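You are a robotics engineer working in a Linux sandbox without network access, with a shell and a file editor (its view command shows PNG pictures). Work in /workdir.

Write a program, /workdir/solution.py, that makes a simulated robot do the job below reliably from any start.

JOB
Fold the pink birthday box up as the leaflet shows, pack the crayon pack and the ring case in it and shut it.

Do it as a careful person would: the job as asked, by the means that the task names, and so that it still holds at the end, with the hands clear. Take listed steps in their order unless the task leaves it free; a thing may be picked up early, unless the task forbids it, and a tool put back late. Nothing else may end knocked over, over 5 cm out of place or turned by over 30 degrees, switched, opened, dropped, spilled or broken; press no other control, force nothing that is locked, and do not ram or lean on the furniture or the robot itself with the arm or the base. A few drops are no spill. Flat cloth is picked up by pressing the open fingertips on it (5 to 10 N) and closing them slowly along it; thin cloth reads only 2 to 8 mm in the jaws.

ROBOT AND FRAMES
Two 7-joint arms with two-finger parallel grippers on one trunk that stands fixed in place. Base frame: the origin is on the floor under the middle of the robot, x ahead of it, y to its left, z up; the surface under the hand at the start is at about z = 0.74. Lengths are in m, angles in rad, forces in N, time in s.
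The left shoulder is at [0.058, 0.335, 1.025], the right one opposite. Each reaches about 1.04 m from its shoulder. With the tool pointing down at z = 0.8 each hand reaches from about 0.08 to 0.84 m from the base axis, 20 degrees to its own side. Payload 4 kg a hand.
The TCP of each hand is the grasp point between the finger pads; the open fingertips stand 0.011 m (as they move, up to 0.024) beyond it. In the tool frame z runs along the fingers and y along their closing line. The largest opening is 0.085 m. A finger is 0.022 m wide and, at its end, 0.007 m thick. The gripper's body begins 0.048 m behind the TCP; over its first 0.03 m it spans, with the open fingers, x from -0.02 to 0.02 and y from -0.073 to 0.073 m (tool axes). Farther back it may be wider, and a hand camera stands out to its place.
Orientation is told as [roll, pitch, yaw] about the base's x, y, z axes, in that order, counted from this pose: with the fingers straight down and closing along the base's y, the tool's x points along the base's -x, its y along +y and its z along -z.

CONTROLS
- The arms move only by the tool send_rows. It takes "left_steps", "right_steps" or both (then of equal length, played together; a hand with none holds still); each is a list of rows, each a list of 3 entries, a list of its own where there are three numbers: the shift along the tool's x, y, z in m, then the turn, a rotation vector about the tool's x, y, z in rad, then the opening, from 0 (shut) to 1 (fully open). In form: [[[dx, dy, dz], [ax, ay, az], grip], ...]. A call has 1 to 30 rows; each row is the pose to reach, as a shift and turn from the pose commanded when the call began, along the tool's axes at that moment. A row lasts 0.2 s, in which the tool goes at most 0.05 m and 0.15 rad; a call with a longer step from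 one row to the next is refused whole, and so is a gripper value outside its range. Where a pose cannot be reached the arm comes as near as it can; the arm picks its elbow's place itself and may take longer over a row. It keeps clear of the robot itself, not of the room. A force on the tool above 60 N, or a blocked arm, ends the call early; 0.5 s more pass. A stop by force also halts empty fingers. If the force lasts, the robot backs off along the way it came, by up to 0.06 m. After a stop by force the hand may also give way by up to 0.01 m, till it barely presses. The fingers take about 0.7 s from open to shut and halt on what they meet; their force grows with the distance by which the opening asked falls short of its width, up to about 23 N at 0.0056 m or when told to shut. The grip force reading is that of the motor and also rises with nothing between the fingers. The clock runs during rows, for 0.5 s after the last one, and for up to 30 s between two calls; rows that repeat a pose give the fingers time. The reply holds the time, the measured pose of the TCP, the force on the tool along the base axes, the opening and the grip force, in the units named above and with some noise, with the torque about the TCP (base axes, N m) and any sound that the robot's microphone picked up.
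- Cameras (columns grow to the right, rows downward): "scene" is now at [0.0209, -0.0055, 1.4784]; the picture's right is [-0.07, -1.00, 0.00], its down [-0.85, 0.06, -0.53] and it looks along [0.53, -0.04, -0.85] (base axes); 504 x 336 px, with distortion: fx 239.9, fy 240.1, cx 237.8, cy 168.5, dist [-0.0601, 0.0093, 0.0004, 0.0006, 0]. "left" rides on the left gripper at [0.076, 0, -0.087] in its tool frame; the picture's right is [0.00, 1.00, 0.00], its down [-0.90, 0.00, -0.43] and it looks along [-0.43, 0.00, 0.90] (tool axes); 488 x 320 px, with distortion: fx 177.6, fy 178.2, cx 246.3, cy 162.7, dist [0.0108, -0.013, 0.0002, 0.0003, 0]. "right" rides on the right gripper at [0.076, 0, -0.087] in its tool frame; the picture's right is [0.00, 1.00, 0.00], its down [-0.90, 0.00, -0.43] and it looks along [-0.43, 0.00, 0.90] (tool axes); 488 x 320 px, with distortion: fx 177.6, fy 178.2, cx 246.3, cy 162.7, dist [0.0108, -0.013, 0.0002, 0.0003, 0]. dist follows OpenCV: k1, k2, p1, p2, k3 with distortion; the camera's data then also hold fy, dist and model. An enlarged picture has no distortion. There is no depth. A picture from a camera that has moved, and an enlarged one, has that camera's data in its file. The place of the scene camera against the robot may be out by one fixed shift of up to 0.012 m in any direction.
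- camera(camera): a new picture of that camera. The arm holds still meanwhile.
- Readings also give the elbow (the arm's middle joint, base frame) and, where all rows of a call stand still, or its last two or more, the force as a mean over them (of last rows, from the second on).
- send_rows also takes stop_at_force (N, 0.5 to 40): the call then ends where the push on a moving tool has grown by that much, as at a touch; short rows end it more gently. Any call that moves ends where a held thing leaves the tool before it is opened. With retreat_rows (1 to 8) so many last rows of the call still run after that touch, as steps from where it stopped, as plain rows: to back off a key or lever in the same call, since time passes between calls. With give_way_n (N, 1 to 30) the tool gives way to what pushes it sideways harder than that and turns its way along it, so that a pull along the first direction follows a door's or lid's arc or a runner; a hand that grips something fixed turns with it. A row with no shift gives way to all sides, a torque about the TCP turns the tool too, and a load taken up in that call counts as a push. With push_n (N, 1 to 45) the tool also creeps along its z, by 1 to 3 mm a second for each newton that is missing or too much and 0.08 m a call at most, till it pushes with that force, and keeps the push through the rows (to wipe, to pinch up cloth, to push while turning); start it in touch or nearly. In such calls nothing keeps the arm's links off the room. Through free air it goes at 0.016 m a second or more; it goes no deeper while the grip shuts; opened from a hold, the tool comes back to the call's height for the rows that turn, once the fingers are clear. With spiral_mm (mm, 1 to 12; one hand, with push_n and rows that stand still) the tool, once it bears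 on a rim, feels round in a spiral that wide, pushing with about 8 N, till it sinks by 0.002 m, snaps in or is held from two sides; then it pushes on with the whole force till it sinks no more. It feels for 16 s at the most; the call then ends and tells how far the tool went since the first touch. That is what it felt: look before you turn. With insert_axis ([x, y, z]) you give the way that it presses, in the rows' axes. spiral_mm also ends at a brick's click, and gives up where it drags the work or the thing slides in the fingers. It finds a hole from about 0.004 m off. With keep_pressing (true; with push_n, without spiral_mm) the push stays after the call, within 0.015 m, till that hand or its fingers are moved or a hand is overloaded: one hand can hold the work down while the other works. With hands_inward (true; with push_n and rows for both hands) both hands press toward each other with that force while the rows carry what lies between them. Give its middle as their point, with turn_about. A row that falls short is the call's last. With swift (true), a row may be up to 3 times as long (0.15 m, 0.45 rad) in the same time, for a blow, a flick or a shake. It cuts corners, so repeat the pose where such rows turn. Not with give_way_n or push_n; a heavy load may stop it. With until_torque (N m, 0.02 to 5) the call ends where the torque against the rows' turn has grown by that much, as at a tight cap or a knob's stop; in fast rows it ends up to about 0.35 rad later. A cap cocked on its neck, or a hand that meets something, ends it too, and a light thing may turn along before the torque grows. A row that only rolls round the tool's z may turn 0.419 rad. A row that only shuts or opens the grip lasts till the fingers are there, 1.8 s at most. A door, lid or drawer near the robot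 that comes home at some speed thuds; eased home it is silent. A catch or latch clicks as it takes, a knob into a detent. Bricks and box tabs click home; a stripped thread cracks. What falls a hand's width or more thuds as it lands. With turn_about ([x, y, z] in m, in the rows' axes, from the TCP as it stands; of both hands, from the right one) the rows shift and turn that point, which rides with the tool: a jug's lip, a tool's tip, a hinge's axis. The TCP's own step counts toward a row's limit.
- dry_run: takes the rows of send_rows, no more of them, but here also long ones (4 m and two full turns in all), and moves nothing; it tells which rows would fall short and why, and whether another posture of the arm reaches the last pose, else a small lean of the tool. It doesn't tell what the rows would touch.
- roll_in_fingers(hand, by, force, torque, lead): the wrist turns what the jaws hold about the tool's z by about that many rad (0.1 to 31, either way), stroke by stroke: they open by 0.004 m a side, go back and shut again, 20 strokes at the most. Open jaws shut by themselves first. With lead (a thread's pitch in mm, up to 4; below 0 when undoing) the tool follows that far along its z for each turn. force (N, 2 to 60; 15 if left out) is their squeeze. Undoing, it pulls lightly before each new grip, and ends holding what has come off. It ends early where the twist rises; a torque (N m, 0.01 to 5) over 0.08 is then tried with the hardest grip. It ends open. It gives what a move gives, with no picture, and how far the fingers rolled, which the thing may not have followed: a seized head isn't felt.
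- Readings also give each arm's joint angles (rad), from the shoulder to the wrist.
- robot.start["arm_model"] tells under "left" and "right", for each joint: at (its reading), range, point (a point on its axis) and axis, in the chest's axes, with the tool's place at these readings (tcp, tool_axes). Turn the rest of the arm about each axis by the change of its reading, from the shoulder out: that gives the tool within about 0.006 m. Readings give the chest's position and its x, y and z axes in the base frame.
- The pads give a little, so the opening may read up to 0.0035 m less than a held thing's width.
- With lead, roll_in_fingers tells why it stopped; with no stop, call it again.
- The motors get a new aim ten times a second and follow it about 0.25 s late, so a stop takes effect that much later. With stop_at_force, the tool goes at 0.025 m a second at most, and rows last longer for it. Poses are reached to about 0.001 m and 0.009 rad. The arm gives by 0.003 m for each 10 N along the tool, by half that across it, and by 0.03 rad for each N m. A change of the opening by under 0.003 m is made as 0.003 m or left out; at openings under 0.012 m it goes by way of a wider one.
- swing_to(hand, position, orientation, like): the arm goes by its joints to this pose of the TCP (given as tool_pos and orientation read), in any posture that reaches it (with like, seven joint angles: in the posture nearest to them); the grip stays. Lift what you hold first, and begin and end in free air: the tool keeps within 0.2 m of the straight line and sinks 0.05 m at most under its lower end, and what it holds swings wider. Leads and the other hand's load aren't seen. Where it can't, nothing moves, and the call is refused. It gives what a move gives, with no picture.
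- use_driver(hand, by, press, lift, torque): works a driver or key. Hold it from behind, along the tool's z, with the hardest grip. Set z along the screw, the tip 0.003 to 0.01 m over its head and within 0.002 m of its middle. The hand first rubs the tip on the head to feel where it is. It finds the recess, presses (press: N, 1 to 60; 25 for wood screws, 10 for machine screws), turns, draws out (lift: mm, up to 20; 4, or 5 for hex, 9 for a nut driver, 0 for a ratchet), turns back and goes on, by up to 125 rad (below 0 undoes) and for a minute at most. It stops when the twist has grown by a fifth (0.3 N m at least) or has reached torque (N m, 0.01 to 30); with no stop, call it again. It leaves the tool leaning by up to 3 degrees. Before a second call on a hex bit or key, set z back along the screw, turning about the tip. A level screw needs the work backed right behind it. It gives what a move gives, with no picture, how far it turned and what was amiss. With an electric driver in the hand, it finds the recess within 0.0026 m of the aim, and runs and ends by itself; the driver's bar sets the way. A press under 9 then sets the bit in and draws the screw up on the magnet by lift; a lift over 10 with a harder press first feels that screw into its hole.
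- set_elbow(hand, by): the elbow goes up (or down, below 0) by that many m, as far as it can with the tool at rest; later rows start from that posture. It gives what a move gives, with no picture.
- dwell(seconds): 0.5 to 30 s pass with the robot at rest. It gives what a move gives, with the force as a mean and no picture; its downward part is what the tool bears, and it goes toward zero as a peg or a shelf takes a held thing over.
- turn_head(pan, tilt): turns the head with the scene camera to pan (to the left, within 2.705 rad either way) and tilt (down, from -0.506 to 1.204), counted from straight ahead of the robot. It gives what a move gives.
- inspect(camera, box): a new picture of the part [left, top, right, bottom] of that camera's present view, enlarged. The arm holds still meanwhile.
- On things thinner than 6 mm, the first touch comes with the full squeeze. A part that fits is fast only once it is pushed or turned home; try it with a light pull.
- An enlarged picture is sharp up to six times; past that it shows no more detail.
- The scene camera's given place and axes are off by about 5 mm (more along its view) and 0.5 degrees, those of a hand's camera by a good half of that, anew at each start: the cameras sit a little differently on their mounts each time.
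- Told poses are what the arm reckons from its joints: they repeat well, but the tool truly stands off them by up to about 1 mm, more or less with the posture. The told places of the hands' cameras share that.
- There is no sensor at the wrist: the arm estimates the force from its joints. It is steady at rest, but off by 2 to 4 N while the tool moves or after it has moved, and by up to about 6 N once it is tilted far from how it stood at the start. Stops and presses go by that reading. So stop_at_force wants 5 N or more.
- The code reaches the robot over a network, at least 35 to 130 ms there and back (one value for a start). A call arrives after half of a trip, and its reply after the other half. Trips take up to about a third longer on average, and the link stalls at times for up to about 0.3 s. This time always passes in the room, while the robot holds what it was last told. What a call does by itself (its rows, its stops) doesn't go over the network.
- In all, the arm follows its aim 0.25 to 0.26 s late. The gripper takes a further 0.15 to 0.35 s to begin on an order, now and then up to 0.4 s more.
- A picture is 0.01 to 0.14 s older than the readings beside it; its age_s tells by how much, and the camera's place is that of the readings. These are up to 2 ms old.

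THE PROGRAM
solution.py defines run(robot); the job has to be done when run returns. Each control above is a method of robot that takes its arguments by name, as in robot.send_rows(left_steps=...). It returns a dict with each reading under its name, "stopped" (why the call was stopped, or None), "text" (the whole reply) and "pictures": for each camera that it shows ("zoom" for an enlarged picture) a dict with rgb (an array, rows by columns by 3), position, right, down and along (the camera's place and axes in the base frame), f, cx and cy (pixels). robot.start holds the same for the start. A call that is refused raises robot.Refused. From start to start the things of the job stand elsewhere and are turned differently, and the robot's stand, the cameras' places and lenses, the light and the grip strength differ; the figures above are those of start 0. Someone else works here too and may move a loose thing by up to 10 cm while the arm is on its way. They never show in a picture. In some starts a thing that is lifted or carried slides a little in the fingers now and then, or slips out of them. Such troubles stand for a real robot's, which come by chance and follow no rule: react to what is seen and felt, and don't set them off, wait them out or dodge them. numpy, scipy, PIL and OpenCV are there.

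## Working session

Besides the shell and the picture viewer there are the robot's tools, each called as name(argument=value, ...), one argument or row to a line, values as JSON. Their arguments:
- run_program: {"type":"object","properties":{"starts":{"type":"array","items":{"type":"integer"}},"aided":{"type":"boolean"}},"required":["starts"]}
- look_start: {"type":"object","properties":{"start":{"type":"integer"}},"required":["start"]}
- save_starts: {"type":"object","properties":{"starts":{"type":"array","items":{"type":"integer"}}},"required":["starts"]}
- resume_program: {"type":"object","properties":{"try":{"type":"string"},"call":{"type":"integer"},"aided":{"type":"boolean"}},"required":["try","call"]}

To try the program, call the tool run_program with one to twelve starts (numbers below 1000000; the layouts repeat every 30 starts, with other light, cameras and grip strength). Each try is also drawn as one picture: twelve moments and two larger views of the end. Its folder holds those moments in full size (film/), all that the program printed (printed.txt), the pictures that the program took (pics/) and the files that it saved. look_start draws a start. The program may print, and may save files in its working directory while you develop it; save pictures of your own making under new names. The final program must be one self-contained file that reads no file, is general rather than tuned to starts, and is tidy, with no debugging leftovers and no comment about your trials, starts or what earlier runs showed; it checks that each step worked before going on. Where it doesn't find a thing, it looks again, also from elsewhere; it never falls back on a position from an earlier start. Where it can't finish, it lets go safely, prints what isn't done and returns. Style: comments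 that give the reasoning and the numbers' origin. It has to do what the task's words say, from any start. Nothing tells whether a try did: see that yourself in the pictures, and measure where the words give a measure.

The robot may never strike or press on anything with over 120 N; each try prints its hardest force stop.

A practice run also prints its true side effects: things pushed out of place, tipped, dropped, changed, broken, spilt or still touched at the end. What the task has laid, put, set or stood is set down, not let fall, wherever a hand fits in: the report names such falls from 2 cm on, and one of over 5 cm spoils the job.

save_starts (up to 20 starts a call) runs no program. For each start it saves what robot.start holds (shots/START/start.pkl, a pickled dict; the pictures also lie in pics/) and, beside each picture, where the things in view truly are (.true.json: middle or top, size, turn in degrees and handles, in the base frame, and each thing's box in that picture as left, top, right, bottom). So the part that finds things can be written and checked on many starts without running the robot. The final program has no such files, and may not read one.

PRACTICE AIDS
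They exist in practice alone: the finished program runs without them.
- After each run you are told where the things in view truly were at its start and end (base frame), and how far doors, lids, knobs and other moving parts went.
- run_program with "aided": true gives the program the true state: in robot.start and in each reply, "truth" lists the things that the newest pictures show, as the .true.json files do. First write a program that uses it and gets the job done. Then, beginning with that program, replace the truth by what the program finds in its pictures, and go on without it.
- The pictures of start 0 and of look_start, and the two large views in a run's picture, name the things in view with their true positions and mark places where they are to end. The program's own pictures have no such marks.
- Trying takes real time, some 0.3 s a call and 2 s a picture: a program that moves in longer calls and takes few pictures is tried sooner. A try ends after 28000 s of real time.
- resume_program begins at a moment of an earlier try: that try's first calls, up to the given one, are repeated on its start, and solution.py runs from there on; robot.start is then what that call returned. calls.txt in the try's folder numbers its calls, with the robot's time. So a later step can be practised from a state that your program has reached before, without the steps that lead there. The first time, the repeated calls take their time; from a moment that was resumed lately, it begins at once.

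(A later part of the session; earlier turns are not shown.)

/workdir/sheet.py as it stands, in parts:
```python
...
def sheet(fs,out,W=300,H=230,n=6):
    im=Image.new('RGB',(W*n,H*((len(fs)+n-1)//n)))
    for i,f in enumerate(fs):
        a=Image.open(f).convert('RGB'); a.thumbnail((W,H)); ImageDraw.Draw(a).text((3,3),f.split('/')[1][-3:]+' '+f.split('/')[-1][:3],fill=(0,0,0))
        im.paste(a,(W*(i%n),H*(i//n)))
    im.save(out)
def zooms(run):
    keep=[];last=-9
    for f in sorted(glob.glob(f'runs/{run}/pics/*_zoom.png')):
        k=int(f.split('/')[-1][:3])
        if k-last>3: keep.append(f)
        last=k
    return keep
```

run_program(
  starts=[226,227,228,229,273,255],
)

```text
start 226: the program ran to its end; ended at 680 s after 340 calls; force stops 0; side effects: none; picture: runs/092_start226/film.png
truly, at the start (base frame, m): pink birthday box middle [0.446, -0.113, 0.741], turned -74.0 degrees; crayon pack middle [0.631, -0.258, 0.748], turned 40.0 degrees; pink birthday box inside top [0.447, -0.113, 0.743], turned -74.0 degrees; ring case middle [0.375, 0.14, 0.753], turned -4.0 degrees; pink birthday box left back ear middle [0.504, 0.015, 0.741], turned to 0.0 degrees (shut 90.0, open 0.0); pink birthday box left lid wing middle [0.594, 0.03, 0.741], turned to 0.0 degrees (shut 90.0, open 0.0); pink birthday box left side middle [0.416, -0.01, 0.741], turned to -0.0 degrees (shut 90.0, open 0.0); pink birthday box right side middle [0.476, -0.216, 0.741], turned to -0.0 degrees (shut 90.0, open 0.0); pink birthday box lid middle [0.618, -0.063, 0.741], turned to -0.0 degrees (shut 90.0, open 0.0); pink birthday box back wall middle [0.534, -0.087, 0.741], turned to -0.0 degrees (shut 90.0, open 0.0); pink birthday box right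 front ear middle [0.387, -0.242, 0.741], turned to -0.0 degrees (shut 90.0, open 0.0); pink birthday box right back ear middle [0.564, -0.19, 0.741], turned to 0.0 degrees (shut 90.0, open 0.0); pink birthday box lid flap middle [0.697, -0.04, 0.741], turned to 0.0 degrees (shut 90.0, open 0.0); pink birthday box front wall middle [0.357, -0.139, 0.741], turned to -0.0 degrees (shut 90.0, open 0.0); pink birthday box wall top middle [0.329, -0.147, 0.741], turned to -0.0 degrees (shut 90.0, open 0.0); pink birthday box left front ear middle [0.327, -0.036, 0.741], turned to -0.0 degrees (shut 90.0, open 0.0)
truly, at the end (base frame, m): pink birthday box middle [0.41, 0.01, 0.741], turned -118.0 degrees; crayon pack middle [0.403, -0.017, 0.751], turned -28.0 degrees; pink birthday box inside top [0.412, 0.009, 0.743], turned -118.0 degrees; ring case middle [0.43, 0.04, 0.756], turned 64.0 degrees; screen frame middle [0.65, 0.445, 0.748], turned -10.0 degrees; pink birthday box left side middle [0.448, 0.082, 0.767], turned to 89.4 degrees (shut 90.0, open 0.0); pink birthday box left lid wing middle [0.448, 0.073, 0.773], turned to 98.2 degrees (shut 90.0, open 0.0); pink birthday box right back ear middle [0.442, -0.067, 0.767], turned to 89.7 degrees (shut 90.0, open 0.0); pink birthday box right lid wing middle [0.378, -0.061, 0.773], turned to 89.9 degrees (shut 90.0, open 0.0); pink birthday box right side middle [0.372, -0.063, 0.767], turned to 89.4 degrees (shut 90.0, open 0.0); pink birthday box wall top middle [0.354, 0.039, 0.793], turned to 79.0 degrees (shut 90.0, open 0.0); pink birthday box front wall middle [0.351, 0.041, 0.767], turned to 89.5 degrees (shut 90.0, open 0.0); pink birthday box inner wall middle [0.357, 0.037, 0.769], turned to 100.1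 degrees (shut 90.0, open 0.0); pink birthday box lid flap middle [0.361, 0.035, 0.77], turned to 86.7 degrees (shut 90.0, open 0.0); pink birthday box left back ear middle [0.491, 0.027, 0.767], turned to 89.7 degrees (shut 90.0, open 0.0); pink birthday box lid middle [0.416, 0.006, 0.792], turned to 93.0 degrees (shut 90.0, open 0.0)
truly, parts that move: pink birthday box left back ear turns from 90 (shut) to 0 (open) degrees: 0 at the start, -33.5 to 146.6 on the way, 89.7 at the end; pink birthday box left lid wing turns from 90 (shut) to 0 (open) degrees: 0 at the start, 0 to 172 on the way, 98.2 at the end; pink birthday box left side turns from 90 (shut) to 0 (open) degrees: -0 at the start, -0 to 148.3 on the way, 89.4 at the end; pink birthday box right side turns from 90 (shut) to 0 (open) degrees: -0 at the start, -0 to 149 on the way, 89.4 at the end; pink birthday box lid turns from 90 (shut) to 0 (open) degrees: -0 at the start, -0.1 to 93 on the way, 93 at the end; pink birthday box back wall turns from 90 (shut) to 0 (open) degrees: -0 at the start, -0.3 to 90.5 on the way, 87.6 at the end; pink birthday box right front ear turns from 90 (shut) to 0 (open) degrees: -0 at the start, -36.8 to 147.4 on the way, 89.6 at the end; pink birthday box right back ear turns from 90 (shut) to 0 (open) degrees: 0 at the start, -36.7 to 147.2 on the way, 89.7 at the end
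Trying again: stopped in row 9 (left hand): the held thing left the tool; the commanded pose is now the measured one.
The box is folded, packed and shut.

start 227: the program ran to its end; ended at 617 s after 320 calls; force stops 0; side effects: none; picture: runs/092_start227/film.png
truly, at the start (base frame, m): pink birthday box middle [0.452, 0.004, 0.742], turned -114.0 degrees; crayon pack middle [0.469, -0.275, 0.748], turned 119.0 degrees; pink birthday box inside top [0.454, 0.004, 0.743], turned -114.0 degrees; ring case middle [0.621, 0.175, 0.753], turned -52.0 degrees; pink birthday box left front ear middle [0.411, 0.139, 0.742], turned to -0.0 degrees (shut 90.0, open 0.0); pink birthday box left side middle [0.496, 0.102, 0.742], turned to -0.0 degrees (shut 90.0, open 0.0); pink birthday box front wall middle [0.368, 0.041, 0.742], turned to -0.1 degrees (shut 90.0, open 0.0); pink birthday box wall top middle [0.341, 0.053, 0.742], turned to -0.0 degrees (shut 90.0, open 0.0); pink birthday box right back ear middle [0.493, -0.131, 0.742], turned to -0.0 degrees (shut 90.0, open 0.0); pink birthday box inner wall middle [0.315, 0.065, 0.742], turned to 0.0 degrees (shut 90.0, open 0.0); pink birthday box right lid wing middle [0.581, -0.157, 0.742], turned to -0.0 degrees (shut 90.0, open 0.0); pink birthday box left back ear middle [0.579, 0.065, 0.742], turned to -0.0 degrees (shut 90.0, open 0.0); pink birthday box right side middle [0.409, -0.094, 0.742], turned to -0.0 degrees (shut 90.0, open 0.0); pink birthday box back wall middle [0.537, -0.033, 0.742], turned to -0.0 degrees (shut 90.0, open 0.0); pink birthday box right front ear middle [0.325, -0.056, 0.742], turned to -0.0 degrees (shut 90.0, open 0.0); pink birthday box lid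 middle [0.616, -0.068, 0.742], turned to 0.1 degrees (shut 90.0, open 0.0)
truly, at the end (base frame, m): pink birthday box middle [0.414, 0.01, 0.741], turned -118.0 degrees; crayon pack middle [0.406, -0.015, 0.751], turned 152.0 degrees; ring case middle [0.435, 0.039, 0.756], turned 62.0 degrees; screen frame middle [0.65, 0.445, 0.748], turned -10.0 degrees; pink birthday box left side middle [0.452, 0.083, 0.767], turned to 89.3 degrees (shut 90.0, open 0.0); pink birthday box left lid wing middle [0.451, 0.075, 0.773], turned to 98.7 degrees (shut 90.0, open 0.0); pink birthday box right back ear middle [0.444, -0.066, 0.767], turned to 89.6 degrees (shut 90.0, open 0.0); pink birthday box right side middle [0.375, -0.062, 0.767], turned to 89.3 degrees (shut 90.0, open 0.0); pink birthday box right lid wing middle [0.38, -0.059, 0.773], turned to 90.3 degrees (shut 90.0, open 0.0); pink birthday box wall top middle [0.358, 0.04, 0.793], turned to 79.2 degrees (shut 90.0, open 0.0); pink birthday box front wall middle [0.355, 0.042, 0.767], turned to 89.5 degrees (shut 90.0, open 0.0); pink birthday box inner wall middle [0.361, 0.039, 0.769], turned to 99.8 degrees (shut 90.0, open 0.0); pink birthday box lid flap middle [0.364, 0.037, 0.77], turned to 89.2 degrees (shut 90.0, open 0.0); pink birthday box lid middle [0.418, 0.008, 0.792], turned to 91.0 degrees (shut 90.0, open 0.0); pink birthday box left back ear middle [0.495, 0.028, 0.767], turned to 89.6 degrees (shut 90.0, open 0.0); pink birthday box back wall middle [0.472, -0.021, 0.767], turned to 89.7 degrees (shut 90.0, open 0.0)
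truly, parts that move: pink birthday box left front ear turns from 90 (shut) to 0 (open) degrees: -0 at the start, -35 to 147.2 on the way, 89.6 at the end; pink birthday box left side turns from 90 (shut) to 0 (open) degrees: -0 at the start, -0 to 148.6 on the way, 89.3 at the end; pink birthday box front wall turns from 90 (shut) to 0 (open) degrees: -0.1 at the start, -2 to 90.5 on the way, 89.5 at the end; pink birthday box wall top turns from 90 (shut) to 0 (open) degrees: -0 at the start, -0.3 to 80.8 on the way, 79.2 at the end; pink birthday box right back ear turns from 90 (shut) to 0 (open) degrees: -0 at the start, -44.8 to 147.9 on the way, 89.6 at the end; pink birthday box inner wall turns from 90 (shut) to 0 (open) degrees: 0 at the start, -0.7 to 128.3 on the way, 99.8 at the end; pink birthday box right lid wing turns from 90 (shut) to 0 (open) degrees: -0 at the start, -0 to 171.2 on the way, 90.3 at the end; pink birthday box left back ear turns from 90 (shut) to 0 (open) degrees: -0 at the start, -34.9 to 147.1 on the way, 89.6 at the end
Trying again: stopped in row 9 (left hand): the held thing left the tool; the commanded pose is now the measured one.
Trying again: the fingers did not close on the ring case.
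The box is folded, packed and shut.

start 228: the program ran to its end; ended at 1057 s after 576 calls; force stops 0; side effects: none; picture: runs/092_start228/film.png
truly, at the start (base frame, m): pink birthday box middle [0.437, 0.063, 0.741], turned -89.0 degrees; crayon pack middle [0.469, -0.144, 0.748], turned 22.0 degrees; pink birthday box inside top [0.439, 0.063, 0.743], turned -89.0 degrees; ring case middle [0.4, 0.295, 0.753], turned -106.0 degrees; pink birthday box right back ear middle [0.531, -0.043, 0.741], turned to 0.0 degrees (shut 90.0, open 0.0); pink birthday box right side middle [0.439, -0.044, 0.741], turned to -0.0 degrees (shut 90.0, open 0.0); pink birthday box right lid wing middle [0.621, -0.03, 0.741], turned to 0.0 degrees (shut 90.0, open 0.0); pink birthday box back wall middle [0.53, 0.064, 0.741], turned to -0.0 degrees (shut 90.0, open 0.0); pink birthday box right front ear middle [0.346, -0.045, 0.741], turned to -0.0 degrees (shut 90.0, open 0.0); pink birthday box lid middle [0.617, 0.066, 0.741], turned to -0.0 degrees (shut 90.0, open 0.0); pink birthday box lid flap middle [0.699, 0.067, 0.741], turned to 0.0 degrees (shut 90.0, open 0.0); pink birthday box left side middle [0.436, 0.17, 0.741], turned to -0.0 degrees (shut 90.0, open 0.0); pink birthday box front wall middle [0.345, 0.062, 0.741], turned to -0.0 degrees (shut 90.0, open 0.0); pink birthday box left back ear middle [0.528, 0.171, 0.741], turned to 0.0 degrees (shut 90.0, open 0.0); birthday box leaflet middle [0.821, 0.046, 0.873], turned -88.0 degrees; pink birthday box wall top middle [0.316, 0.061, 0.741], turned to -0.0 degrees (shut 90.0, open 0.0)
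truly, at the end (base frame, m): pink birthday box middle [0.4, 0.037, 0.741], turned -117.0 degrees; crayon pack middle [0.391, 0.01, 0.751], turned -27.0 degrees; pink birthday box inside top [0.401, 0.036, 0.743], turned -117.0 degrees; ring case middle [0.419, 0.066, 0.756], turned -28.0 degrees; pink birthday box left front ear middle [0.367, 0.112, 0.767], turned to 89.6 degrees (shut 90.0, open 0.0); pink birthday box left side middle [0.437, 0.11, 0.767], turned to 89.3 degrees (shut 90.0, open 0.0); pink birthday box left lid wing middle [0.435, 0.102, 0.773], turned to 98.1 degrees (shut 90.0, open 0.0); pink birthday box wall top middle [0.343, 0.066, 0.793], turned to 78.3 degrees (shut 90.0, open 0.0); pink birthday box front wall middle [0.34, 0.067, 0.767], turned to 89.6 degrees (shut 90.0, open 0.0); pink birthday box inner wall middle [0.346, 0.064, 0.769], turned to 100.8 degrees (shut 90.0, open 0.0); pink birthday box lid flap middle [0.35, 0.062, 0.769], turned to 89.1 degrees (shut 90.0, open 0.0); pink birthday box lid middle [0.404, 0.035, 0.792], turned to 91.1 degrees (shut 90.0, open 0.0); pink birthday box right back ear middle [0.432, -0.039, 0.767], turned to 89.6 degrees (shut 90.0, open 0.0); pink birthday box right side middle [0.363, -0.036, 0.767], turned to 89.3 degrees (shut 90.0, open 0.0); pink birthday box right lid wing middle [0.367, -0.033, 0.773], turned to 90.2 degrees (shut 90.0, open 0.0); screen frame middle [0.65, 0.595, 0.748], turned -10.0 degrees
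truly, parts that move: pink birthday box right back ear turns from 90 (shut) to 0 (open) degrees: 0 at the start, -33.7 to 146.9 on the way, 89.6 at the end; pink birthday box right side turns from 90 (shut) to 0 (open) degrees: -0 at the start, -0 to 148.3 on the way, 89.3 at the end; pink birthday box right lid wing turns from 90 (shut) to 0 (open) degrees: 0 at the start, 0 to 167.2 on the way, 90.2 at the end; pink birthday box back wall turns from 90 (shut) to 0 (open) degrees: -0 at the start, -0.1 to 90.5 on the way, 89.9 at the end; pink birthday box right front ear turns from 90 (shut) to 0 (open) degrees: -0 at the start, -33.7 to 148 on the way, 89.6 at the end; pink birthday box lid turns from 90 (shut) to 0 (open) degrees: -0 at the start, -0.2 to 91.1 on the way, 91.1 at the end; pink birthday box lid flap turns from 90 (shut) to 0 (open) degrees: 0 at the start, 0 to 103.5 on the way, 89.1 at the end; pink birthday box left side turns from 90 (shut) to 0 (open) degrees: -0 at the start, -0 to 148.6 on the way, 89.3 at the end
Trying again: stopped in row 13 (right hand): the held thing left the tool; the commanded pose is now the measured one.
The box is folded, packed and shut.

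start 229: the program ran to its end; ended at 633 s after 318 calls; force stops 0; side effects: none; picture: runs/092_start229/film.png
truly, at the start (base frame, m): pink birthday box middle [0.408, -0.014, 0.742], turned -75.0 degrees; crayon pack middle [0.489, -0.204, 0.748], turned -25.0 degrees; pink birthday box inside top [0.409, -0.014, 0.743], turned -75.0 degrees; ring case middle [0.479, 0.186, 0.753], turned 88.0 degrees; pink birthday box left lid wing middle [0.56, 0.125, 0.742], turned to -0.0 degrees (shut 90.0, open 0.0); pink birthday box left back ear middle [0.469, 0.113, 0.742], turned to -0.0 degrees (shut 90.0, open 0.0); pink birthday box left side middle [0.38, 0.09, 0.742], turned to -0.0 degrees (shut 90.0, open 0.0); pink birthday box lid middle [0.581, 0.032, 0.742], turned to 0.1 degrees (shut 90.0, open 0.0); pink birthday box back wall middle [0.497, 0.009, 0.742], turned to -0.0 degrees (shut 90.0, open 0.0); pink birthday box lid flap middle [0.661, 0.053, 0.742], turned to -0.0 degrees (shut 90.0, open 0.0); pink birthday box right side middle [0.435, -0.118, 0.742], turned to -0.0 degrees (shut 90.0, open 0.0); pink birthday box right front ear middle [0.346, -0.141, 0.742], turned to -0.0 degrees (shut 90.0, open 0.0); pink birthday box left front ear middle [0.291, 0.066, 0.742], turned to -0.0 degrees (shut 90.0, open 0.0); pink birthday box right back ear middle [0.524, -0.094, 0.742], turned to -0.0 degrees (shut 90.0, open 0.0); pink birthday box right lid wing middle [0.608, -0.06, 0.742], turned to -0.0 degrees (shut 90.0, open 0.0); pink birthday box front wall middle [0.319, -0.038, 0.742], turned to -0.1 degrees (shut 90.0, open 0.0)
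truly, at the end (base frame, m): pink birthday box middle [0.409, -0.019, 0.741], turned -118.0 degrees; crayon pack middle [0.4, -0.044, 0.751], turned -28.0 degrees; pink birthday box inside top [0.411, -0.019, 0.743], turned -118.0 degrees; ring case middle [0.43, 0.011, 0.756], turned 152.0 degrees; pink birthday box right back ear middle [0.44, -0.095, 0.767], turned to 89.5 degrees (shut 90.0, open 0.0); pink birthday box right lid wing middle [0.376, -0.088, 0.773], turned to 90.1 degrees (shut 90.0, open 0.0); pink birthday box right side middle [0.371, -0.091, 0.767], turned to 89.3 degrees (shut 90.0, open 0.0); screen frame middle [0.65, 0.495, 0.748], turned -10.0 degrees; pink birthday box left side middle [0.448, 0.054, 0.767], turned to 89.3 degrees (shut 90.0, open 0.0); pink birthday box left lid wing middle [0.447, 0.046, 0.773], turned to 97.6 degrees (shut 90.0, open 0.0); pink birthday box back wall middle [0.469, -0.05, 0.767], turned to 88.9 degrees (shut 90.0, open 0.0); pink birthday box lid middle [0.414, -0.021, 0.792], turned to 91.6 degrees (shut 90.0, open 0.0); pink birthday box wall top middle [0.353, 0.011, 0.793], turned to 78.0 degrees (shut 90.0, open 0.0); pink birthday box front wall middle [0.35, 0.013, 0.767], turned to 89.6 degrees (shut 90.0, open 0.0); pink birthday box inner wall middle [0.357, 0.009, 0.769], turned to 101.0 degrees (shut 90.0, open 0.0); pink birthday box lid flap middle [0.36, 0.008, 0.77], turned to 88.4 degrees (shut 90.0, open 0.0)
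truly, parts that move: pink birthday box left lid wing turns from 90 (shut) to 0 (open) degrees: -0 at the start, -0 to 170.7 on the way, 97.6 at the end; pink birthday box left back ear turns from 90 (shut) to 0 (open) degrees: -0 at the start, -33 to 146.4 on the way, 89.5 at the end; pink birthday box left side turns from 90 (shut) to 0 (open) degrees: -0 at the start, -0 to 148.2 on the way, 89.3 at the end; pink birthday box lid turns from 90 (shut) to 0 (open) degrees: 0.1 at the start, -0.2 to 91.6 on the way, 91.6 at the end; pink birthday box back wall turns from 90 (shut) to 0 (open) degrees: -0 at the start, -0.3 to 90.5 on the way, 88.9 at the end; pink birthday box lid flap turns from 90 (shut) to 0 (open) degrees: -0 at the start, -0 to 100.3 on the way, 88.4 at the end; pink birthday box right side turns from 90 (shut) to 0 (open) degrees: -0 at the start, -0 to 150.9 on the way, 89.3 at the end; pink birthday box right front ear turns from 90 (shut) to 0 (open) degrees: -0 at the start, -44.2 to 145.7 on the way, 89.6 at the end
The box is folded, packed and shut.

start 273: the program ran to its end; ended at 650 s after 321 calls; force stops 0; side effects: none; picture: runs/092_start273/film.png
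truly, at the start (base frame, m): pink birthday box middle [0.486, -0.108, 0.741], turned -126.0 degrees; crayon pack middle [0.583, -0.314, 0.751], turned -54.0 degrees; pink birthday box inside top [0.488, -0.109, 0.743], turned -126.0 degrees; ring case middle [0.697, 0.009, 0.753], turned 78.0 degrees; pink birthday box right back ear middle [0.498, -0.248, 0.742], turned to 0.0 degrees (shut 90.0, open 0.0); pink birthday box right side middle [0.424, -0.195, 0.742], turned to 0.0 degrees (shut 90.0, open 0.0); pink birthday box right lid wing middle [0.578, -0.292, 0.741], turned to -0.0 degrees (shut 90.0, open 0.0); pink birthday box left front ear middle [0.474, 0.033, 0.741], turned to 0.0 degrees (shut 90.0, open 0.0); pink birthday box back wall middle [0.561, -0.162, 0.741], turned to -0.0 degrees (shut 90.0, open 0.0); pink birthday box right front ear middle [0.349, -0.14, 0.741], turned to -0.0 degrees (shut 90.0, open 0.0); pink birthday box inner wall middle [0.365, -0.02, 0.741], turned to 0.0 degrees (shut 90.0, open 0.0); pink birthday box wall top middle [0.388, -0.037, 0.741], turned to 0.0 degrees (shut 90.0, open 0.0); pink birthday box lid middle [0.632, -0.212, 0.741], turned to 0.0 degrees (shut 90.0, open 0.0); pink birthday box left side middle [0.549, -0.021, 0.741], turned to -0.0 degrees (shut 90.0, open 0.0); pink birthday box front wall middle [0.412, -0.054, 0.741], turned to 0.0 degrees (shut 90.0, open 0.0); pink birthday box lid flap middle [0.699, -0.261, 0.741], turned to 0.0 degrees (shut 90.0, open 0.0)
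truly, at the end (base frame, m): pink birthday box middle [0.411, -0.014, 0.741], turned -118.0 degrees; crayon pack middle [0.402, -0.04, 0.751], turned -28.0 degrees; pink birthday box inside top [0.413, -0.015, 0.743], turned -118.0 degrees; ring case middle [0.431, 0.015, 0.756], turned -118.0 degrees; pink birthday box right back ear middle [0.442, -0.091, 0.767], turned to 89.7 degrees (shut 90.0, open 0.0); pink birthday box right lid wing middle [0.378, -0.084, 0.772], turned to 89.8 degrees (shut 90.0, open 0.0); pink birthday box right side middle [0.372, -0.086, 0.767], turned to 89.4 degrees (shut 90.0, open 0.0); screen frame middle [0.7, 0.395, 0.748], turned -10.0 degrees; pink birthday box left front ear middle [0.38, 0.062, 0.767], turned to 89.6 degrees (shut 90.0, open 0.0); pink birthday box left side middle [0.45, 0.058, 0.767], turned to 89.4 degrees (shut 90.0, open 0.0); pink birthday box left lid wing middle [0.45, 0.049, 0.773], turned to 98.4 degrees (shut 90.0, open 0.0); pink birthday box back wall middle [0.471, -0.046, 0.767], turned to 87.6 degrees (shut 90.0, open 0.0); pink birthday box lid middle [0.417, -0.017, 0.791], turned to 93.3 degrees (shut 90.0, open 0.0); pink birthday box wall top middle [0.355, 0.016, 0.793], turned to 78.2 degrees (shut 90.0, open 0.0); pink birthday box right front ear middle [0.33, -0.03, 0.767], turned to 89.6 degrees (shut 90.0, open 0.0); pink birthday box front wall middle [0.352, 0.018, 0.767], turned to 89.6 degrees (shut 90.0, open 0.0)
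truly, parts that move: pink birthday box right back ear turns from 90 (shut) to 0 (open) degrees: 0 at the start, -41.5 to 148.4 on the way, 89.7 at the end; pink birthday box right side turns from 90 (shut) to 0 (open) degrees: 0 at the start, 0 to 150.2 on the way, 89.4 at the end; pink birthday box right lid wing turns from 90 (shut) to 0 (open) degrees: -0 at the start, -0 to 172 on the way, 89.8 at the end; pink birthday box left front ear turns from 90 (shut) to 0 (open) degrees: 0 at the start, -33.6 to 147.7 on the way, 89.6 at the end; pink birthday box back wall turns from 90 (shut) to 0 (open) degrees: -0 at the start, -0.6 to 90.5 on the way, 87.6 at the end; pink birthday box right front ear turns from 90 (shut) to 0 (open) degrees: -0 at the start, -41.5 to 146.9 on the way, 89.6 at the end; pink birthday box inner wall turns from 90 (shut) to 0 (open) degrees: 0 at the start, 0 to 129.4 on the way, 100.8 at the end; pink birthday box wall top turns from 90 (shut) to 0 (open) degrees: 0 at the start, -1 to 79.9 on the way, 78.2 at the end
Trying again: stopped in row 5 (right hand): the held thing left the tool; the commanded pose is now the measured one.
The box is folded, packed and shut.

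start 255: the program ran to its end; ended at 660 s after 314 calls; force stops 0; side effects: none; picture: runs/092_start255/film.png
truly, at the start (base frame, m): pink birthday box middle [0.403, -0.077, 0.742], turned -120.0 degrees; crayon pack middle [0.473, -0.331, 0.748], turned -56.0 degrees; pink birthday box inside top [0.405, -0.078, 0.743], turned -120.0 degrees; ring case middle [0.607, 0.026, 0.753], turned -43.0 degrees; pink birthday box left side middle [0.457, 0.015, 0.742], turned to -0.0 degrees (shut 90.0, open 0.0); pink birthday box left front ear middle [0.377, 0.062, 0.742], turned to -0.0 degrees (shut 90.0, open 0.0); pink birthday box left back ear middle [0.536, -0.031, 0.742], turned to -0.0 degrees (shut 90.0, open 0.0); pink birthday box right lid wing middle [0.513, -0.252, 0.742], turned to -0.0 degrees (shut 90.0, open 0.0); pink birthday box left lid wing middle [0.609, -0.085, 0.742], turned to -0.0 degrees (shut 90.0, open 0.0); pink birthday box right back ear middle [0.429, -0.216, 0.742], turned to -0.0 degrees (shut 90.0, open 0.0); pink birthday box front wall middle [0.323, -0.031, 0.742], turned to -0.1 degrees (shut 90.0, open 0.0); pink birthday box back wall middle [0.483, -0.123, 0.742], turned to -0.0 degrees (shut 90.0, open 0.0); screen frame middle [0.65, 0.395, 0.748], turned -10.0 degrees; pink birthday box wall top middle [0.298, -0.017, 0.742], turned to -0.0 degrees (shut 90.0, open 0.0); pink birthday box lid flap middle [0.63, -0.208, 0.742], turned to -0.0 degrees (shut 90.0, open 0.0); pink birthday box lid middle [0.558, -0.167, 0.742], turned to 0.1 degrees (shut 90.0, open 0.0)
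truly, at the end (base frame, m): pink birthday box middle [0.41, 0.009, 0.741], turned -118.0 degrees; crayon pack middle [0.402, -0.016, 0.751], turned -28.0 degrees; pink birthday box inside top [0.412, 0.008, 0.743], turned -118.0 degrees; ring case middle [0.432, 0.039, 0.756], turned 62.0 degrees; screen frame middle [0.65, 0.395, 0.748], turned -10.0 degrees; pink birthday box left side middle [0.448, 0.082, 0.767], turned to 89.4 degrees (shut 90.0, open 0.0); pink birthday box left lid wing middle [0.448, 0.073, 0.772], turned to 99.1 degrees (shut 90.0, open 0.0); pink birthday box right back ear middle [0.442, -0.067, 0.767], turned to 89.5 degrees (shut 90.0, open 0.0); pink birthday box right side middle [0.372, -0.063, 0.767], turned to 89.4 degrees (shut 90.0, open 0.0); pink birthday box right lid wing middle [0.377, -0.06, 0.772], turned to 90.1 degrees (shut 90.0, open 0.0); pink birthday box wall top middle [0.354, 0.039, 0.793], turned to 78.8 degrees (shut 90.0, open 0.0); drawing board case middle [0.607, 0.61, 0.75], turned -90.0 degrees; pink birthday box front wall middle [0.351, 0.04, 0.767], turned to 89.6 degrees (shut 90.0, open 0.0); pink birthday box inner wall middle [0.357, 0.037, 0.769], turned to 100.3 degrees (shut 90.0, open 0.0); pink birthday box lid flap middle [0.361, 0.035, 0.768], turned to 87.6 degrees (shut 90.0, open 0.0); pink birthday box lid middle [0.415, 0.007, 0.791], turned to 92.4 degrees (shut 90.0, open 0.0)
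truly, parts that move: pink birthday box left side turns from 90 (shut) to 0 (open) degrees: -0 at the start, -0 to 148.8 on the way, 89.4 at the end; pink birthday box left front ear turns from 90 (shut) to 0 (open) degrees: -0 at the start, -35.7 to 148.6 on the way, 89.6 at the end; pink birthday box left back ear turns from 90 (shut) to 0 (open) degrees: -0 at the start, -35.6 to 145.1 on the way, 89.5 at the end; pink birthday box right lid wing turns from 90 (shut) to 0 (open) degrees: -0 at the start, -0 to 170.5 on the way, 90.1 at the end; pink birthday box left lid wing turns from 90 (shut) to 0 (open) degrees: -0 at the start, -0 to 172 on the way, 99.1 at the end; pink birthday box right back ear turns from 90 (shut) to 0 (open) degrees: -0 at the start, -45 to 148.3 on the way, 89.5 at the end; pink birthday box front wall turns from 90 (shut) to 0 (open) degrees: -0.1 at the start, -1.7 to 90.5 on the way, 89.6 at the end; pink birthday box back wall turns from 90 (shut) to 0 (open) degrees: -0 at the start, -0.4 to 90.5 on the way, 89 at the end
The box is folded, packed and shut.
```

```bash
cd /workdir && for s in 226 227 228 273; do echo == $s; grep -n -i -B4 -A3 "left the tool" runs/092_start$s/calls.txt | cut -c1-260; done; ls runs/092_start226; head -5 runs/092_start226/calls.txt | cut -c1-300; grep -l "left the tool" runs/0[78]*/printed.txt
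```

```text
== 226
== 227
== 228
== 273
calls.txt
film
film.png
pics
printed.txt
solution.py
1 1.2 s turn_head
2 10.2 s swing_to
3 18.9 s swing_to
4 19.1 s camera
5 22.4 s send_rows
```

View /workdir/runs/092_start227/film.png

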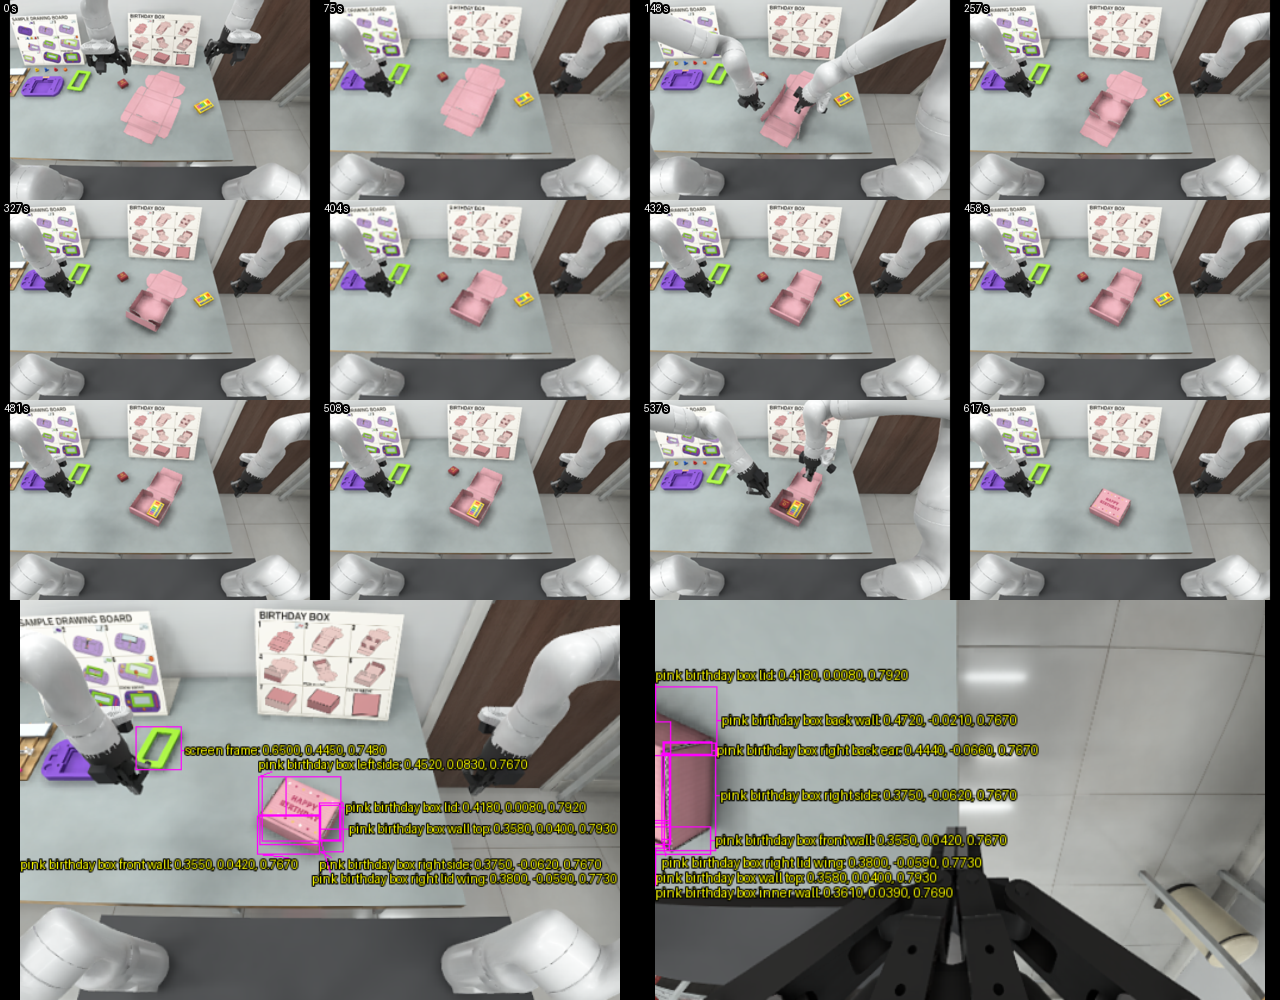

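```bash
cd /workdir && cat sheet.py; for s in 226 227 228 273; do echo == $s; grep -n -v -E " s (send_rows|camera|inspect|swing_to|turn_head|dry_run)$" runs/092_start$s/calls.txt | head; ls runs/092_start$s/pics | wc -l; done; ls runs/092_start227/pics | tail -50; sed -n 245,290p runs/092_start227/calls.txt | tr '\n' ';'
```

```text
from PIL import Image, ImageDraw
import glob
def sheet(fs,out,W=300,H=230,n=6):
    im=Image.new('RGB',(W*n,H*((len(fs)+n-1)//n)))
    for i,f in enumerate(fs):
        a=Image.open(f).convert('RGB'); a.thumbnail((W,H)); ImageDraw.Draw(a).text((3,3),f.split('/')[1][-3:]+' '+f.split('/')[-1][:3],fill=(0,0,0))
        im.paste(a,(W*(i%n),H*(i//n)))
    im.save(out)
def zooms(run):
    keep=[];last=-9
    for f in sorted(glob.glob(f'runs/{run}/pics/*_zoom.png')):
        k=int(f.split('/')[-1][:3])
        if k-last>3: keep.append(f)
        last=k
    return keep
== 226
6:6 23.5 s dwell
9:9 30.2 s dwell
14:14 38.5 s dwell
17:17 45.2 s dwell
24:24 54.5 s dwell
27:27 61.3 s dwell
32:32 69.7 s dwell
35:35 76.4 s dwell
246
== 227
6:6 23.0 s dwell
9:9 29.5 s dwell
14:14 37.5 s dwell
17:17 44.0 s dwell
234
== 228
6:6 24.2 s dwell
9:9 30.6 s dwell
14:14 38.8 s dwell
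17:17 45.3 s dwell
43:43 76.0 s dwell
46:46 82.5 s dwell
51:51 90.4 s dwell
54:54 96.9 s dwell
74:74 130.2 s dwell
77:77 136.7 s dwell
374
== 273
6:6 23.4 s dwell
9:9 30.2 s dwell
14:14 38.5 s dwell
17:17 45.1 s dwell
232
275_scene.json
275_scene.png
276_zoom.json
276_zoom.png
277_scene.json
277_scene.png
278_scene.json
278_scene.png
279_zoom.json
279_zoom.png
280_scene.json
280_scene.png
282_left.json
282_left.png
289_scene.json
289_scene.png
290_zoom.json
290_zoom.png
291_scene.json
291_scene.png
293_left.json
293_left.png
299_scene.json
299_scene.png
300_zoom.json
300_zoom.png
301_scene.json
301_scene.png
303_left.json
303_left.png
312_scene.json
312_scene.png
313_zoom.json
313_zoom.png
314_scene.json
314_scene.png
315_scene.json
315_scene.png
316_zoom.json
316_zoom.png
317_scene.json
317_scene.png
318_zoom.json
318_zoom.png
320_scene.json
320_scene.png
349_scene.json
349_scene.png
350_zoom.json
350_zoom.png
245 477.9 s send_rows;246 480.3 s send_rows;247 480.4 s camera;248 480.4 s inspect;249 480.6 s camera;250 480.7 s camera;251 480.8 s inspect;252 480.9 s camera;253 483.9 s send_rows;254 483.9 s camera;255 484.7 s send_rows;256 487.9 s send_rows;257 489.6 s send_rows;258 491.8 s send_rows;259 492.8 s send_rows;260 494.9 s send_rows;261 495.0 s camera;262 495.0 s inspect;263 495.2 s camera;264 498.1 s send_rows;265 498.2 s camera;266 499.1 s send_rows;267 502.2 s send_rows;268 504.0 s send_rows;269 505.3 s send_rows;270 507.5 s send_rows;271 507.6 s camera;272 507.7 s inspect;273 507.8 s camera;274 511.2 s send_rows;275 511.2 s camera;276 512.1 s send_rows;277 515.2 s send_rows;278 517.0 s send_rows;279 521.1 s send_rows;280 524.5 s send_rows;281 525.9 s send_rows;282 527.2 s send_rows;283 529.6 s send_rows;284 529.6 s camera;285 529.7 s inspect;286 529.9 s camera;287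 530.0 s camera;288 530.0 s inspect;289 532.7 s camera;290 532.7 s inspect;
```

```bash
cd /workdir && cat src/p3_arms.py
```

```text
# ------------------------------------------------------------------------ arms

# A pose is seven numbers: the middle of the fingertips (x, y, height over the table), the
# hand's yaw, how far its wrist leans toward x and toward y, and the opening.
# At yaw 180 the hand's camera is on the side of +x.
YAW, LEAN, OPENING = 3, slice(4, 6), 6
BASE = vec(0, 0, 0)
FULL = 85.0                         # largest opening
DOWN = np.diag([-1.0, 1.0, -1.0])   # the tool's axes at orientation zero
CLEAR = 110.0                       # fingertips at this height pass over the open box
ARM_POSTURE = [-0.87, 0.43, -1.0, 2.01, 0.46, 0.93, -0.37]    # at rest: elbow up and out, last joint mid-range


def finger_length(opening):
    """How far the fingertips stand beyond the TCP: 11 when open, 24 when shut, on an arc."""
    return np.sqrt(57.5 ** 2 - (opening / 2 - 5.6) ** 2) - 33


def tool_axes(pose):
    return rotation(-pose[5], pose[4], 0) @ rotation(0, 0, pose[YAW]) @ DOWN


def tool_point(pose):
    return pose[:3] + (0, 0, TABLE) - tool_axes(pose)[:, 2] * finger_length(pose[OPENING])


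def in_base(pose, frame):
    turn = planar(frame[2])
    return vec(*(frame[:2] + turn @ pose[:2]), pose[2], pose[YAW] + frame[2], *(turn @ pose[LEAN]), pose[OPENING])


def shifted(pose, x=0.0, y=0.0, z=0.0):
    return pose + (x, y, z, 0, 0, 0, 0)


def at_height(pose, z):
    return shifted(pose, z=z - pose[2])


def opened(pose, opening):
    return vec(*pose[:OPENING], opening)


def rest_pose(hand):
    """Beside the work and out of the scene camera's way."""
    return vec(400, -SIGN[hand] * 370, 150, 180, 0, 0, 0)


def within_reach(hand, pose):
    """The wrist is 310 behind the TCP; the elbow lets it be 265 to 715 from the shoulder.

    The last joint's range gives the range of yaws. Both are taken with a margin,
    and the hand keeps off the side where the other one rests.
    """
    wrist = tool_point(pose) - 310 * tool_axes(pose)[:, 2]
    span = np.linalg.norm(wrist - (58, -SIGN[hand] * 335, 1025))
    return 295 < span < 690 and 20 < pose[YAW] < 270 and SIGN[hand] * pose[1] < 170


def rows_between(start, poses, step, turn):
    """Poses along the path, at most `step` mm and `turn` degrees apart."""
    rows = []
    for pose in poses:
        change = pose - start
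        way = max(np.linalg.norm(change[:3]), 1.05 * np.linalg.norm(tool_point(pose) - tool_point(start)))
        count = int(np.ceil(max(1, way / step, np.linalg.norm(change[3:6]) / turn, abs(change[OPENING]) / 20)))
        rows += [start + change * (i + 1) / count for i in range(count)]
        start = pose
    return rows


class Arms:
    """Moves the hands along paths of poses and keeps the pose last commanded."""

    def __init__(self, robot):
        self.robot = robot
        self.reading = robot.start
        self.clicks = 0
        self.pose = {hand: vec(0, 0, 0, 0, 0, 0, min(self.width(hand), FULL)) for hand in HANDS}
        self.pose = {hand: self.measured(hand) for hand in HANDS}

    def call(self, control, **arguments):
        try:
            reply = getattr(self.robot, control)(**arguments)
        except self.robot.Refused as refusal:
            raise Trouble(f"{control} was refused: {refusal}") from None
        self.reading = {**self.reading, **reply}
        self.clicks += str(reply.get("heard")).count("click")
        return reply

    def width(self, hand):
        return 1000 * self.reading[f"{hand}_width"]

    def is_holding(self, hand):
        return self.width(hand) > self.pose[hand][OPENING] + 2

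    def measured(self, hand):
        """The pose as read, with the opening as commanded."""
        last = self.pose[hand]
        axes = Rotation.from_euler("xyz", self.reading[f"{hand}_orientation"]).as_matrix() @ DOWN
        tips = 1000 * np.array(self.reading[f"{hand}_tool_pos"]) + axes[:, 2] * finger_length(last[OPENING])
        lean = -np.degrees(axes[:2, 2] / np.sinc(np.arccos(min(-axes[2, 2], 1)) / np.pi))
        turned = rotation(lean[1], -lean[0], 0) @ axes @ DOWN
        yaw = nearest(np.degrees(np.arctan2(turned[1, 0], turned[0, 0])), last[YAW])
        return vec(*tips - (0, 0, TABLE), yaw, *lean, last[OPENING])

    def lag(self, hand):
        """How far the fingertips are held off their commanded place."""
        return np.linalg.norm((self.measured(hand) - self.pose[hand])[:3])

    def swing_to_rest(self, hand):
        pose = opened(rest_pose(hand), self.pose[hand][OPENING])
        self.call("swing_to", hand=hand, position=(tool_point(pose) / 1000).tolist(), like=ARM_POSTURE,
                  orientation=Rotation.from_matrix(tool_axes(pose) @ DOWN).as_euler("xyz").tolist())
        self.pose[hand] = pose

    def steps(self, hand, rows):
        point, axes = tool_point(self.pose[hand]), tool_axes(self.pose[hand])
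        return [[(axes.T @ (tool_point(row) - point) / 1000).tolist(),
                 Rotation.from_matrix(axes.T @ tool_axes(row)).as_rotvec().tolist(),
                 float(np.clip(row[OPENING] / FULL, 0, 1))] for row in rows]

    def move(self, paths, frame=BASE, step=35.0, turn=7.5, carrying=False, exact=True, **options):
        """Play the hands' paths together; a row of at most `step` mm lasts 0.2 s.

        Unless `exact`, the move just ends where it is stopped or runs out of reach.
        """
        rows = {hand: rows_between(self.pose[hand], [in_base(pose, frame) for pose in path], step, turn)
                for hand, path in paths.items()}
        for _ in range(20):
            count = max(map(len, rows.values()))
            if not count:
                return
            rows = {hand: path + path[-1:] * (count - len(path)) for hand, path in rows.items()}
            reply = self.call("send_rows", **options,
                              **{f"{hand}_steps": self.steps(hand, path[:30]) for hand, path in rows.items()})
            short = any("approached" in key for key in reply)
            if not reply["stopped"] and not short:
                self.pose.update({hand: path[:30][-1] for hand, path in rows.items()})
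                rows = {hand: path[30:] for hand, path in rows.items()}
                continue
            # After a stop or a row that fell short, both hands go on from where they stand.
            rows = {hand: rows.get(hand, [self.pose[hand]] * count) for hand in HANDS}
            self.pose = {hand: self.measured(hand) for hand in HANDS}
            is_lost = "held thing" in (reply["stopped"] or "")
            if not exact and not is_lost:
                return
            if carrying or not is_lost:
                raise Trouble(reply["stopped"] or "a pose was out of reach")
            # Card that slides off a finger reads as a lost load, and is no reason to end a fold.
            done = int(re.search(r"row (\d+)", reply["stopped"]).group(1)) - 1
            lead = {}
            for hand, path in rows.items():
                self.pose[hand][OPENING] = path[done][OPENING]
                self.pose[hand] = self.measured(hand)
                lead[hand] = rows_between(self.pose[hand], [path[done]], 8, turn)
            count = max(map(len, lead.values()))
            rows = {hand: lead[hand] + lead[hand][-1:] * (count - len(lead[hand])) + path[done + 1:]
                    for hand, path in rows.items()}
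        raise Trouble("the arms were stopped again and again")

    def withdraw(self):
        """Let go, rise straight up and go to rest."""
        holding = {hand: [opened(pose, min(self.width(hand) + 20, FULL))] * 4
                   for hand, pose in self.pose.items() if self.is_holding(hand)}
        if holding:
            self.move(holding)
        self.move({hand: [at_height(pose, max(pose[2], CLEAR))] for hand, pose in self.pose.items()}, exact=False)
        if min(pose[2] for pose in self.pose.values()) < CLEAR - 30:
            raise GiveUp("a hand cannot rise")
        self.move({hand: [rest_pose(hand)] for hand in HANDS}, step=45, exact=False)
        # Left to itself an elbow wanders from move to move, till it hides the table or a joint runs out.
        for hand in HANDS:
            if np.abs(np.subtract(self.reading[f"{hand}_joint angles"], ARM_POSTURE)[:4]).max() > 0.3:
                self.swing_to_rest(hand)
```

```bash
cd /workdir && python - <<'EOF'
from sheet import *
import glob
fs=[f for f in sorted(glob.glob('runs/092_start227/pics/*.png')) if 279<=int(f.split('/')[-1][:3])<=320 and 'scene' not in f]
sheet(fs,'v/s227.png',W=380,H=260,n=4)
for s in (226,228,273):
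    z=zooms(f'092_start{s}'); print(s,len(z)); sheet(z,f'v/s{s}.png',W=220,H=170,n=8)
EOF
sed -n '/def pack/,$p' src/p6_job.py | head -90
```

```text
226 20
228 21
273 19
    def pack(self, name):
        """Set a thing in its berth. One that slips on the way may land on or against a wall, and is freed first."""
        berth, yaws = BERTHS[name]
        place, deeds = None, []

        def is_in():
            nonlocal place
            self.eyes.measure()
            place = self.eyes.find(name, may_lean=bool(deeds))
            # What fell in is taken up again and set down, if the fingers can get at it.
            return overhangs(name, place, self.eyes.frame).max() < 0 and (deeds[-1:] == ["set"] or len(deeds) > 7)

        def act():
            frame = self.eyes.frame
            is_inside = (np.abs(in_frame(place, frame)) < (SIDE_X, WALL_Y)).all()
            leans = place[3] == LEANING
            goal = vec(*frame[:2] + planar(frame[2]) @ berth, frame[2], 2 * HALF_CARD)
            if leans and not is_inside:
                deeds.append("back off")
                away = frame[:2] - place[:2]
                self.shift_box(frame + (*45 * away / np.linalg.norm(away), 0))
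            elif leans and deeds[-1] != "push":
                deeds.append("push")
                self.push_off_wall(name, place)
            elif is_inside and (leans or overhangs(name, place, frame).max() > -9):     # no room for a finger
                deeds.append("drag")
                self.drag(name, place, berth)
            elif plan := packing(name, place, goal, yaws, self.table):
                deeds.append("take")
                self.carry(name, place, *plan)
                deeds.append("set")
            elif self.is_at_workplace():
                raise GiveUp(f"the {name} is out of reach")
            else:
                self.make_room()

        self.repeat(act, is_in, tries=10)
        self.loose.remove(name)

    def drag(self, name, place, berth):
        """Slide a thing that lies in the box to its berth under the fingertips, while the other hand holds the box."""
        flat = self.eyes.spot(self.eyes.scene, name)
        spot = in_frame(place if flat is None else flat, self.eyes.frame)
        hand = "left" if spot[0] < 0 else "right"
        top = box_pose(hand, *spot, 2 * HALF_CARD + SIZES[name][2] - 4, True)   # 4 deep presses with some 9 N
        self.hold_and_reach(OTHER[hand], holding_pose(OTHER[hand], -SIGN[hand] * SIDE_X, -20, RIM, 30),
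                            at_height(top, 66), 90)
        self.move({hand: [top]}, step=5, exact=False, stop_at_force=15)
        self.move({hand: [shifted(at_height(top, self.arms.pose[hand][2]), *(berth - spot))]}, step=3)

    def push_off_wall(self, name, place):
        """Sweep a thing off a wall's rim into the box; then wedge a finger down between the two."""
        out = np.round(heading(90 * overhangs(name, place, self.eyes.frame).argmax()))
        on_wall = np.where(out, out * (SIDE_X, EAR_Y), np.clip(in_frame(place, self.eyes.frame), (-55, -35), (55, 35)))
        hand = "left" if on_wall[0] < 0 else "right"

        def astride(outside, z):
            return box_pose(hand, *on_wall + outside * out, z, bool(out[1]), opening=14)

        self.approach({hand: astride(40, 0)}, 90)
        self.move({hand: [astride(outside, RIM + 3) for outside in (40, -10, 0)]}, step=8)
        self.move({hand: [astride(0, 14)]}, step=5, exact=False, stop_at_force=12)

    # ---- shutting

    def shut_lid(self):
        def lid_angle():
            return self.angle("back wall") + self.angle("lid")

        def is_shut():
            self.eyes.measure("back wall", "lid", outcomes=({}, SPRUNG_LID, SHUT))
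            # The walls hide a shut lid's outline, and it reads up to 10 degrees short.
            return self.is_flush and self.angle("back wall") > 80 and lid_angle() > 166

        def act():
            if lid_angle() > 155:   # only a flap that is tucked in holds the lid this low
                return self.press_lid()
            self.make_room()
            self.raise_lid()
            self.tuck_flap()
            self.press_lid()

        self.repeat(act, is_shut)

    def raise_lid(self):
        """Bring the back wall upright and the lid most of the way over, wings between the sides."""
        def behind(point, lean, x, aside=15):
            """The narrow side of the shut fingers against this point."""
            return box_pose("right", x, *point + 11 * heading(-lean), lean=(aside, lean))
```

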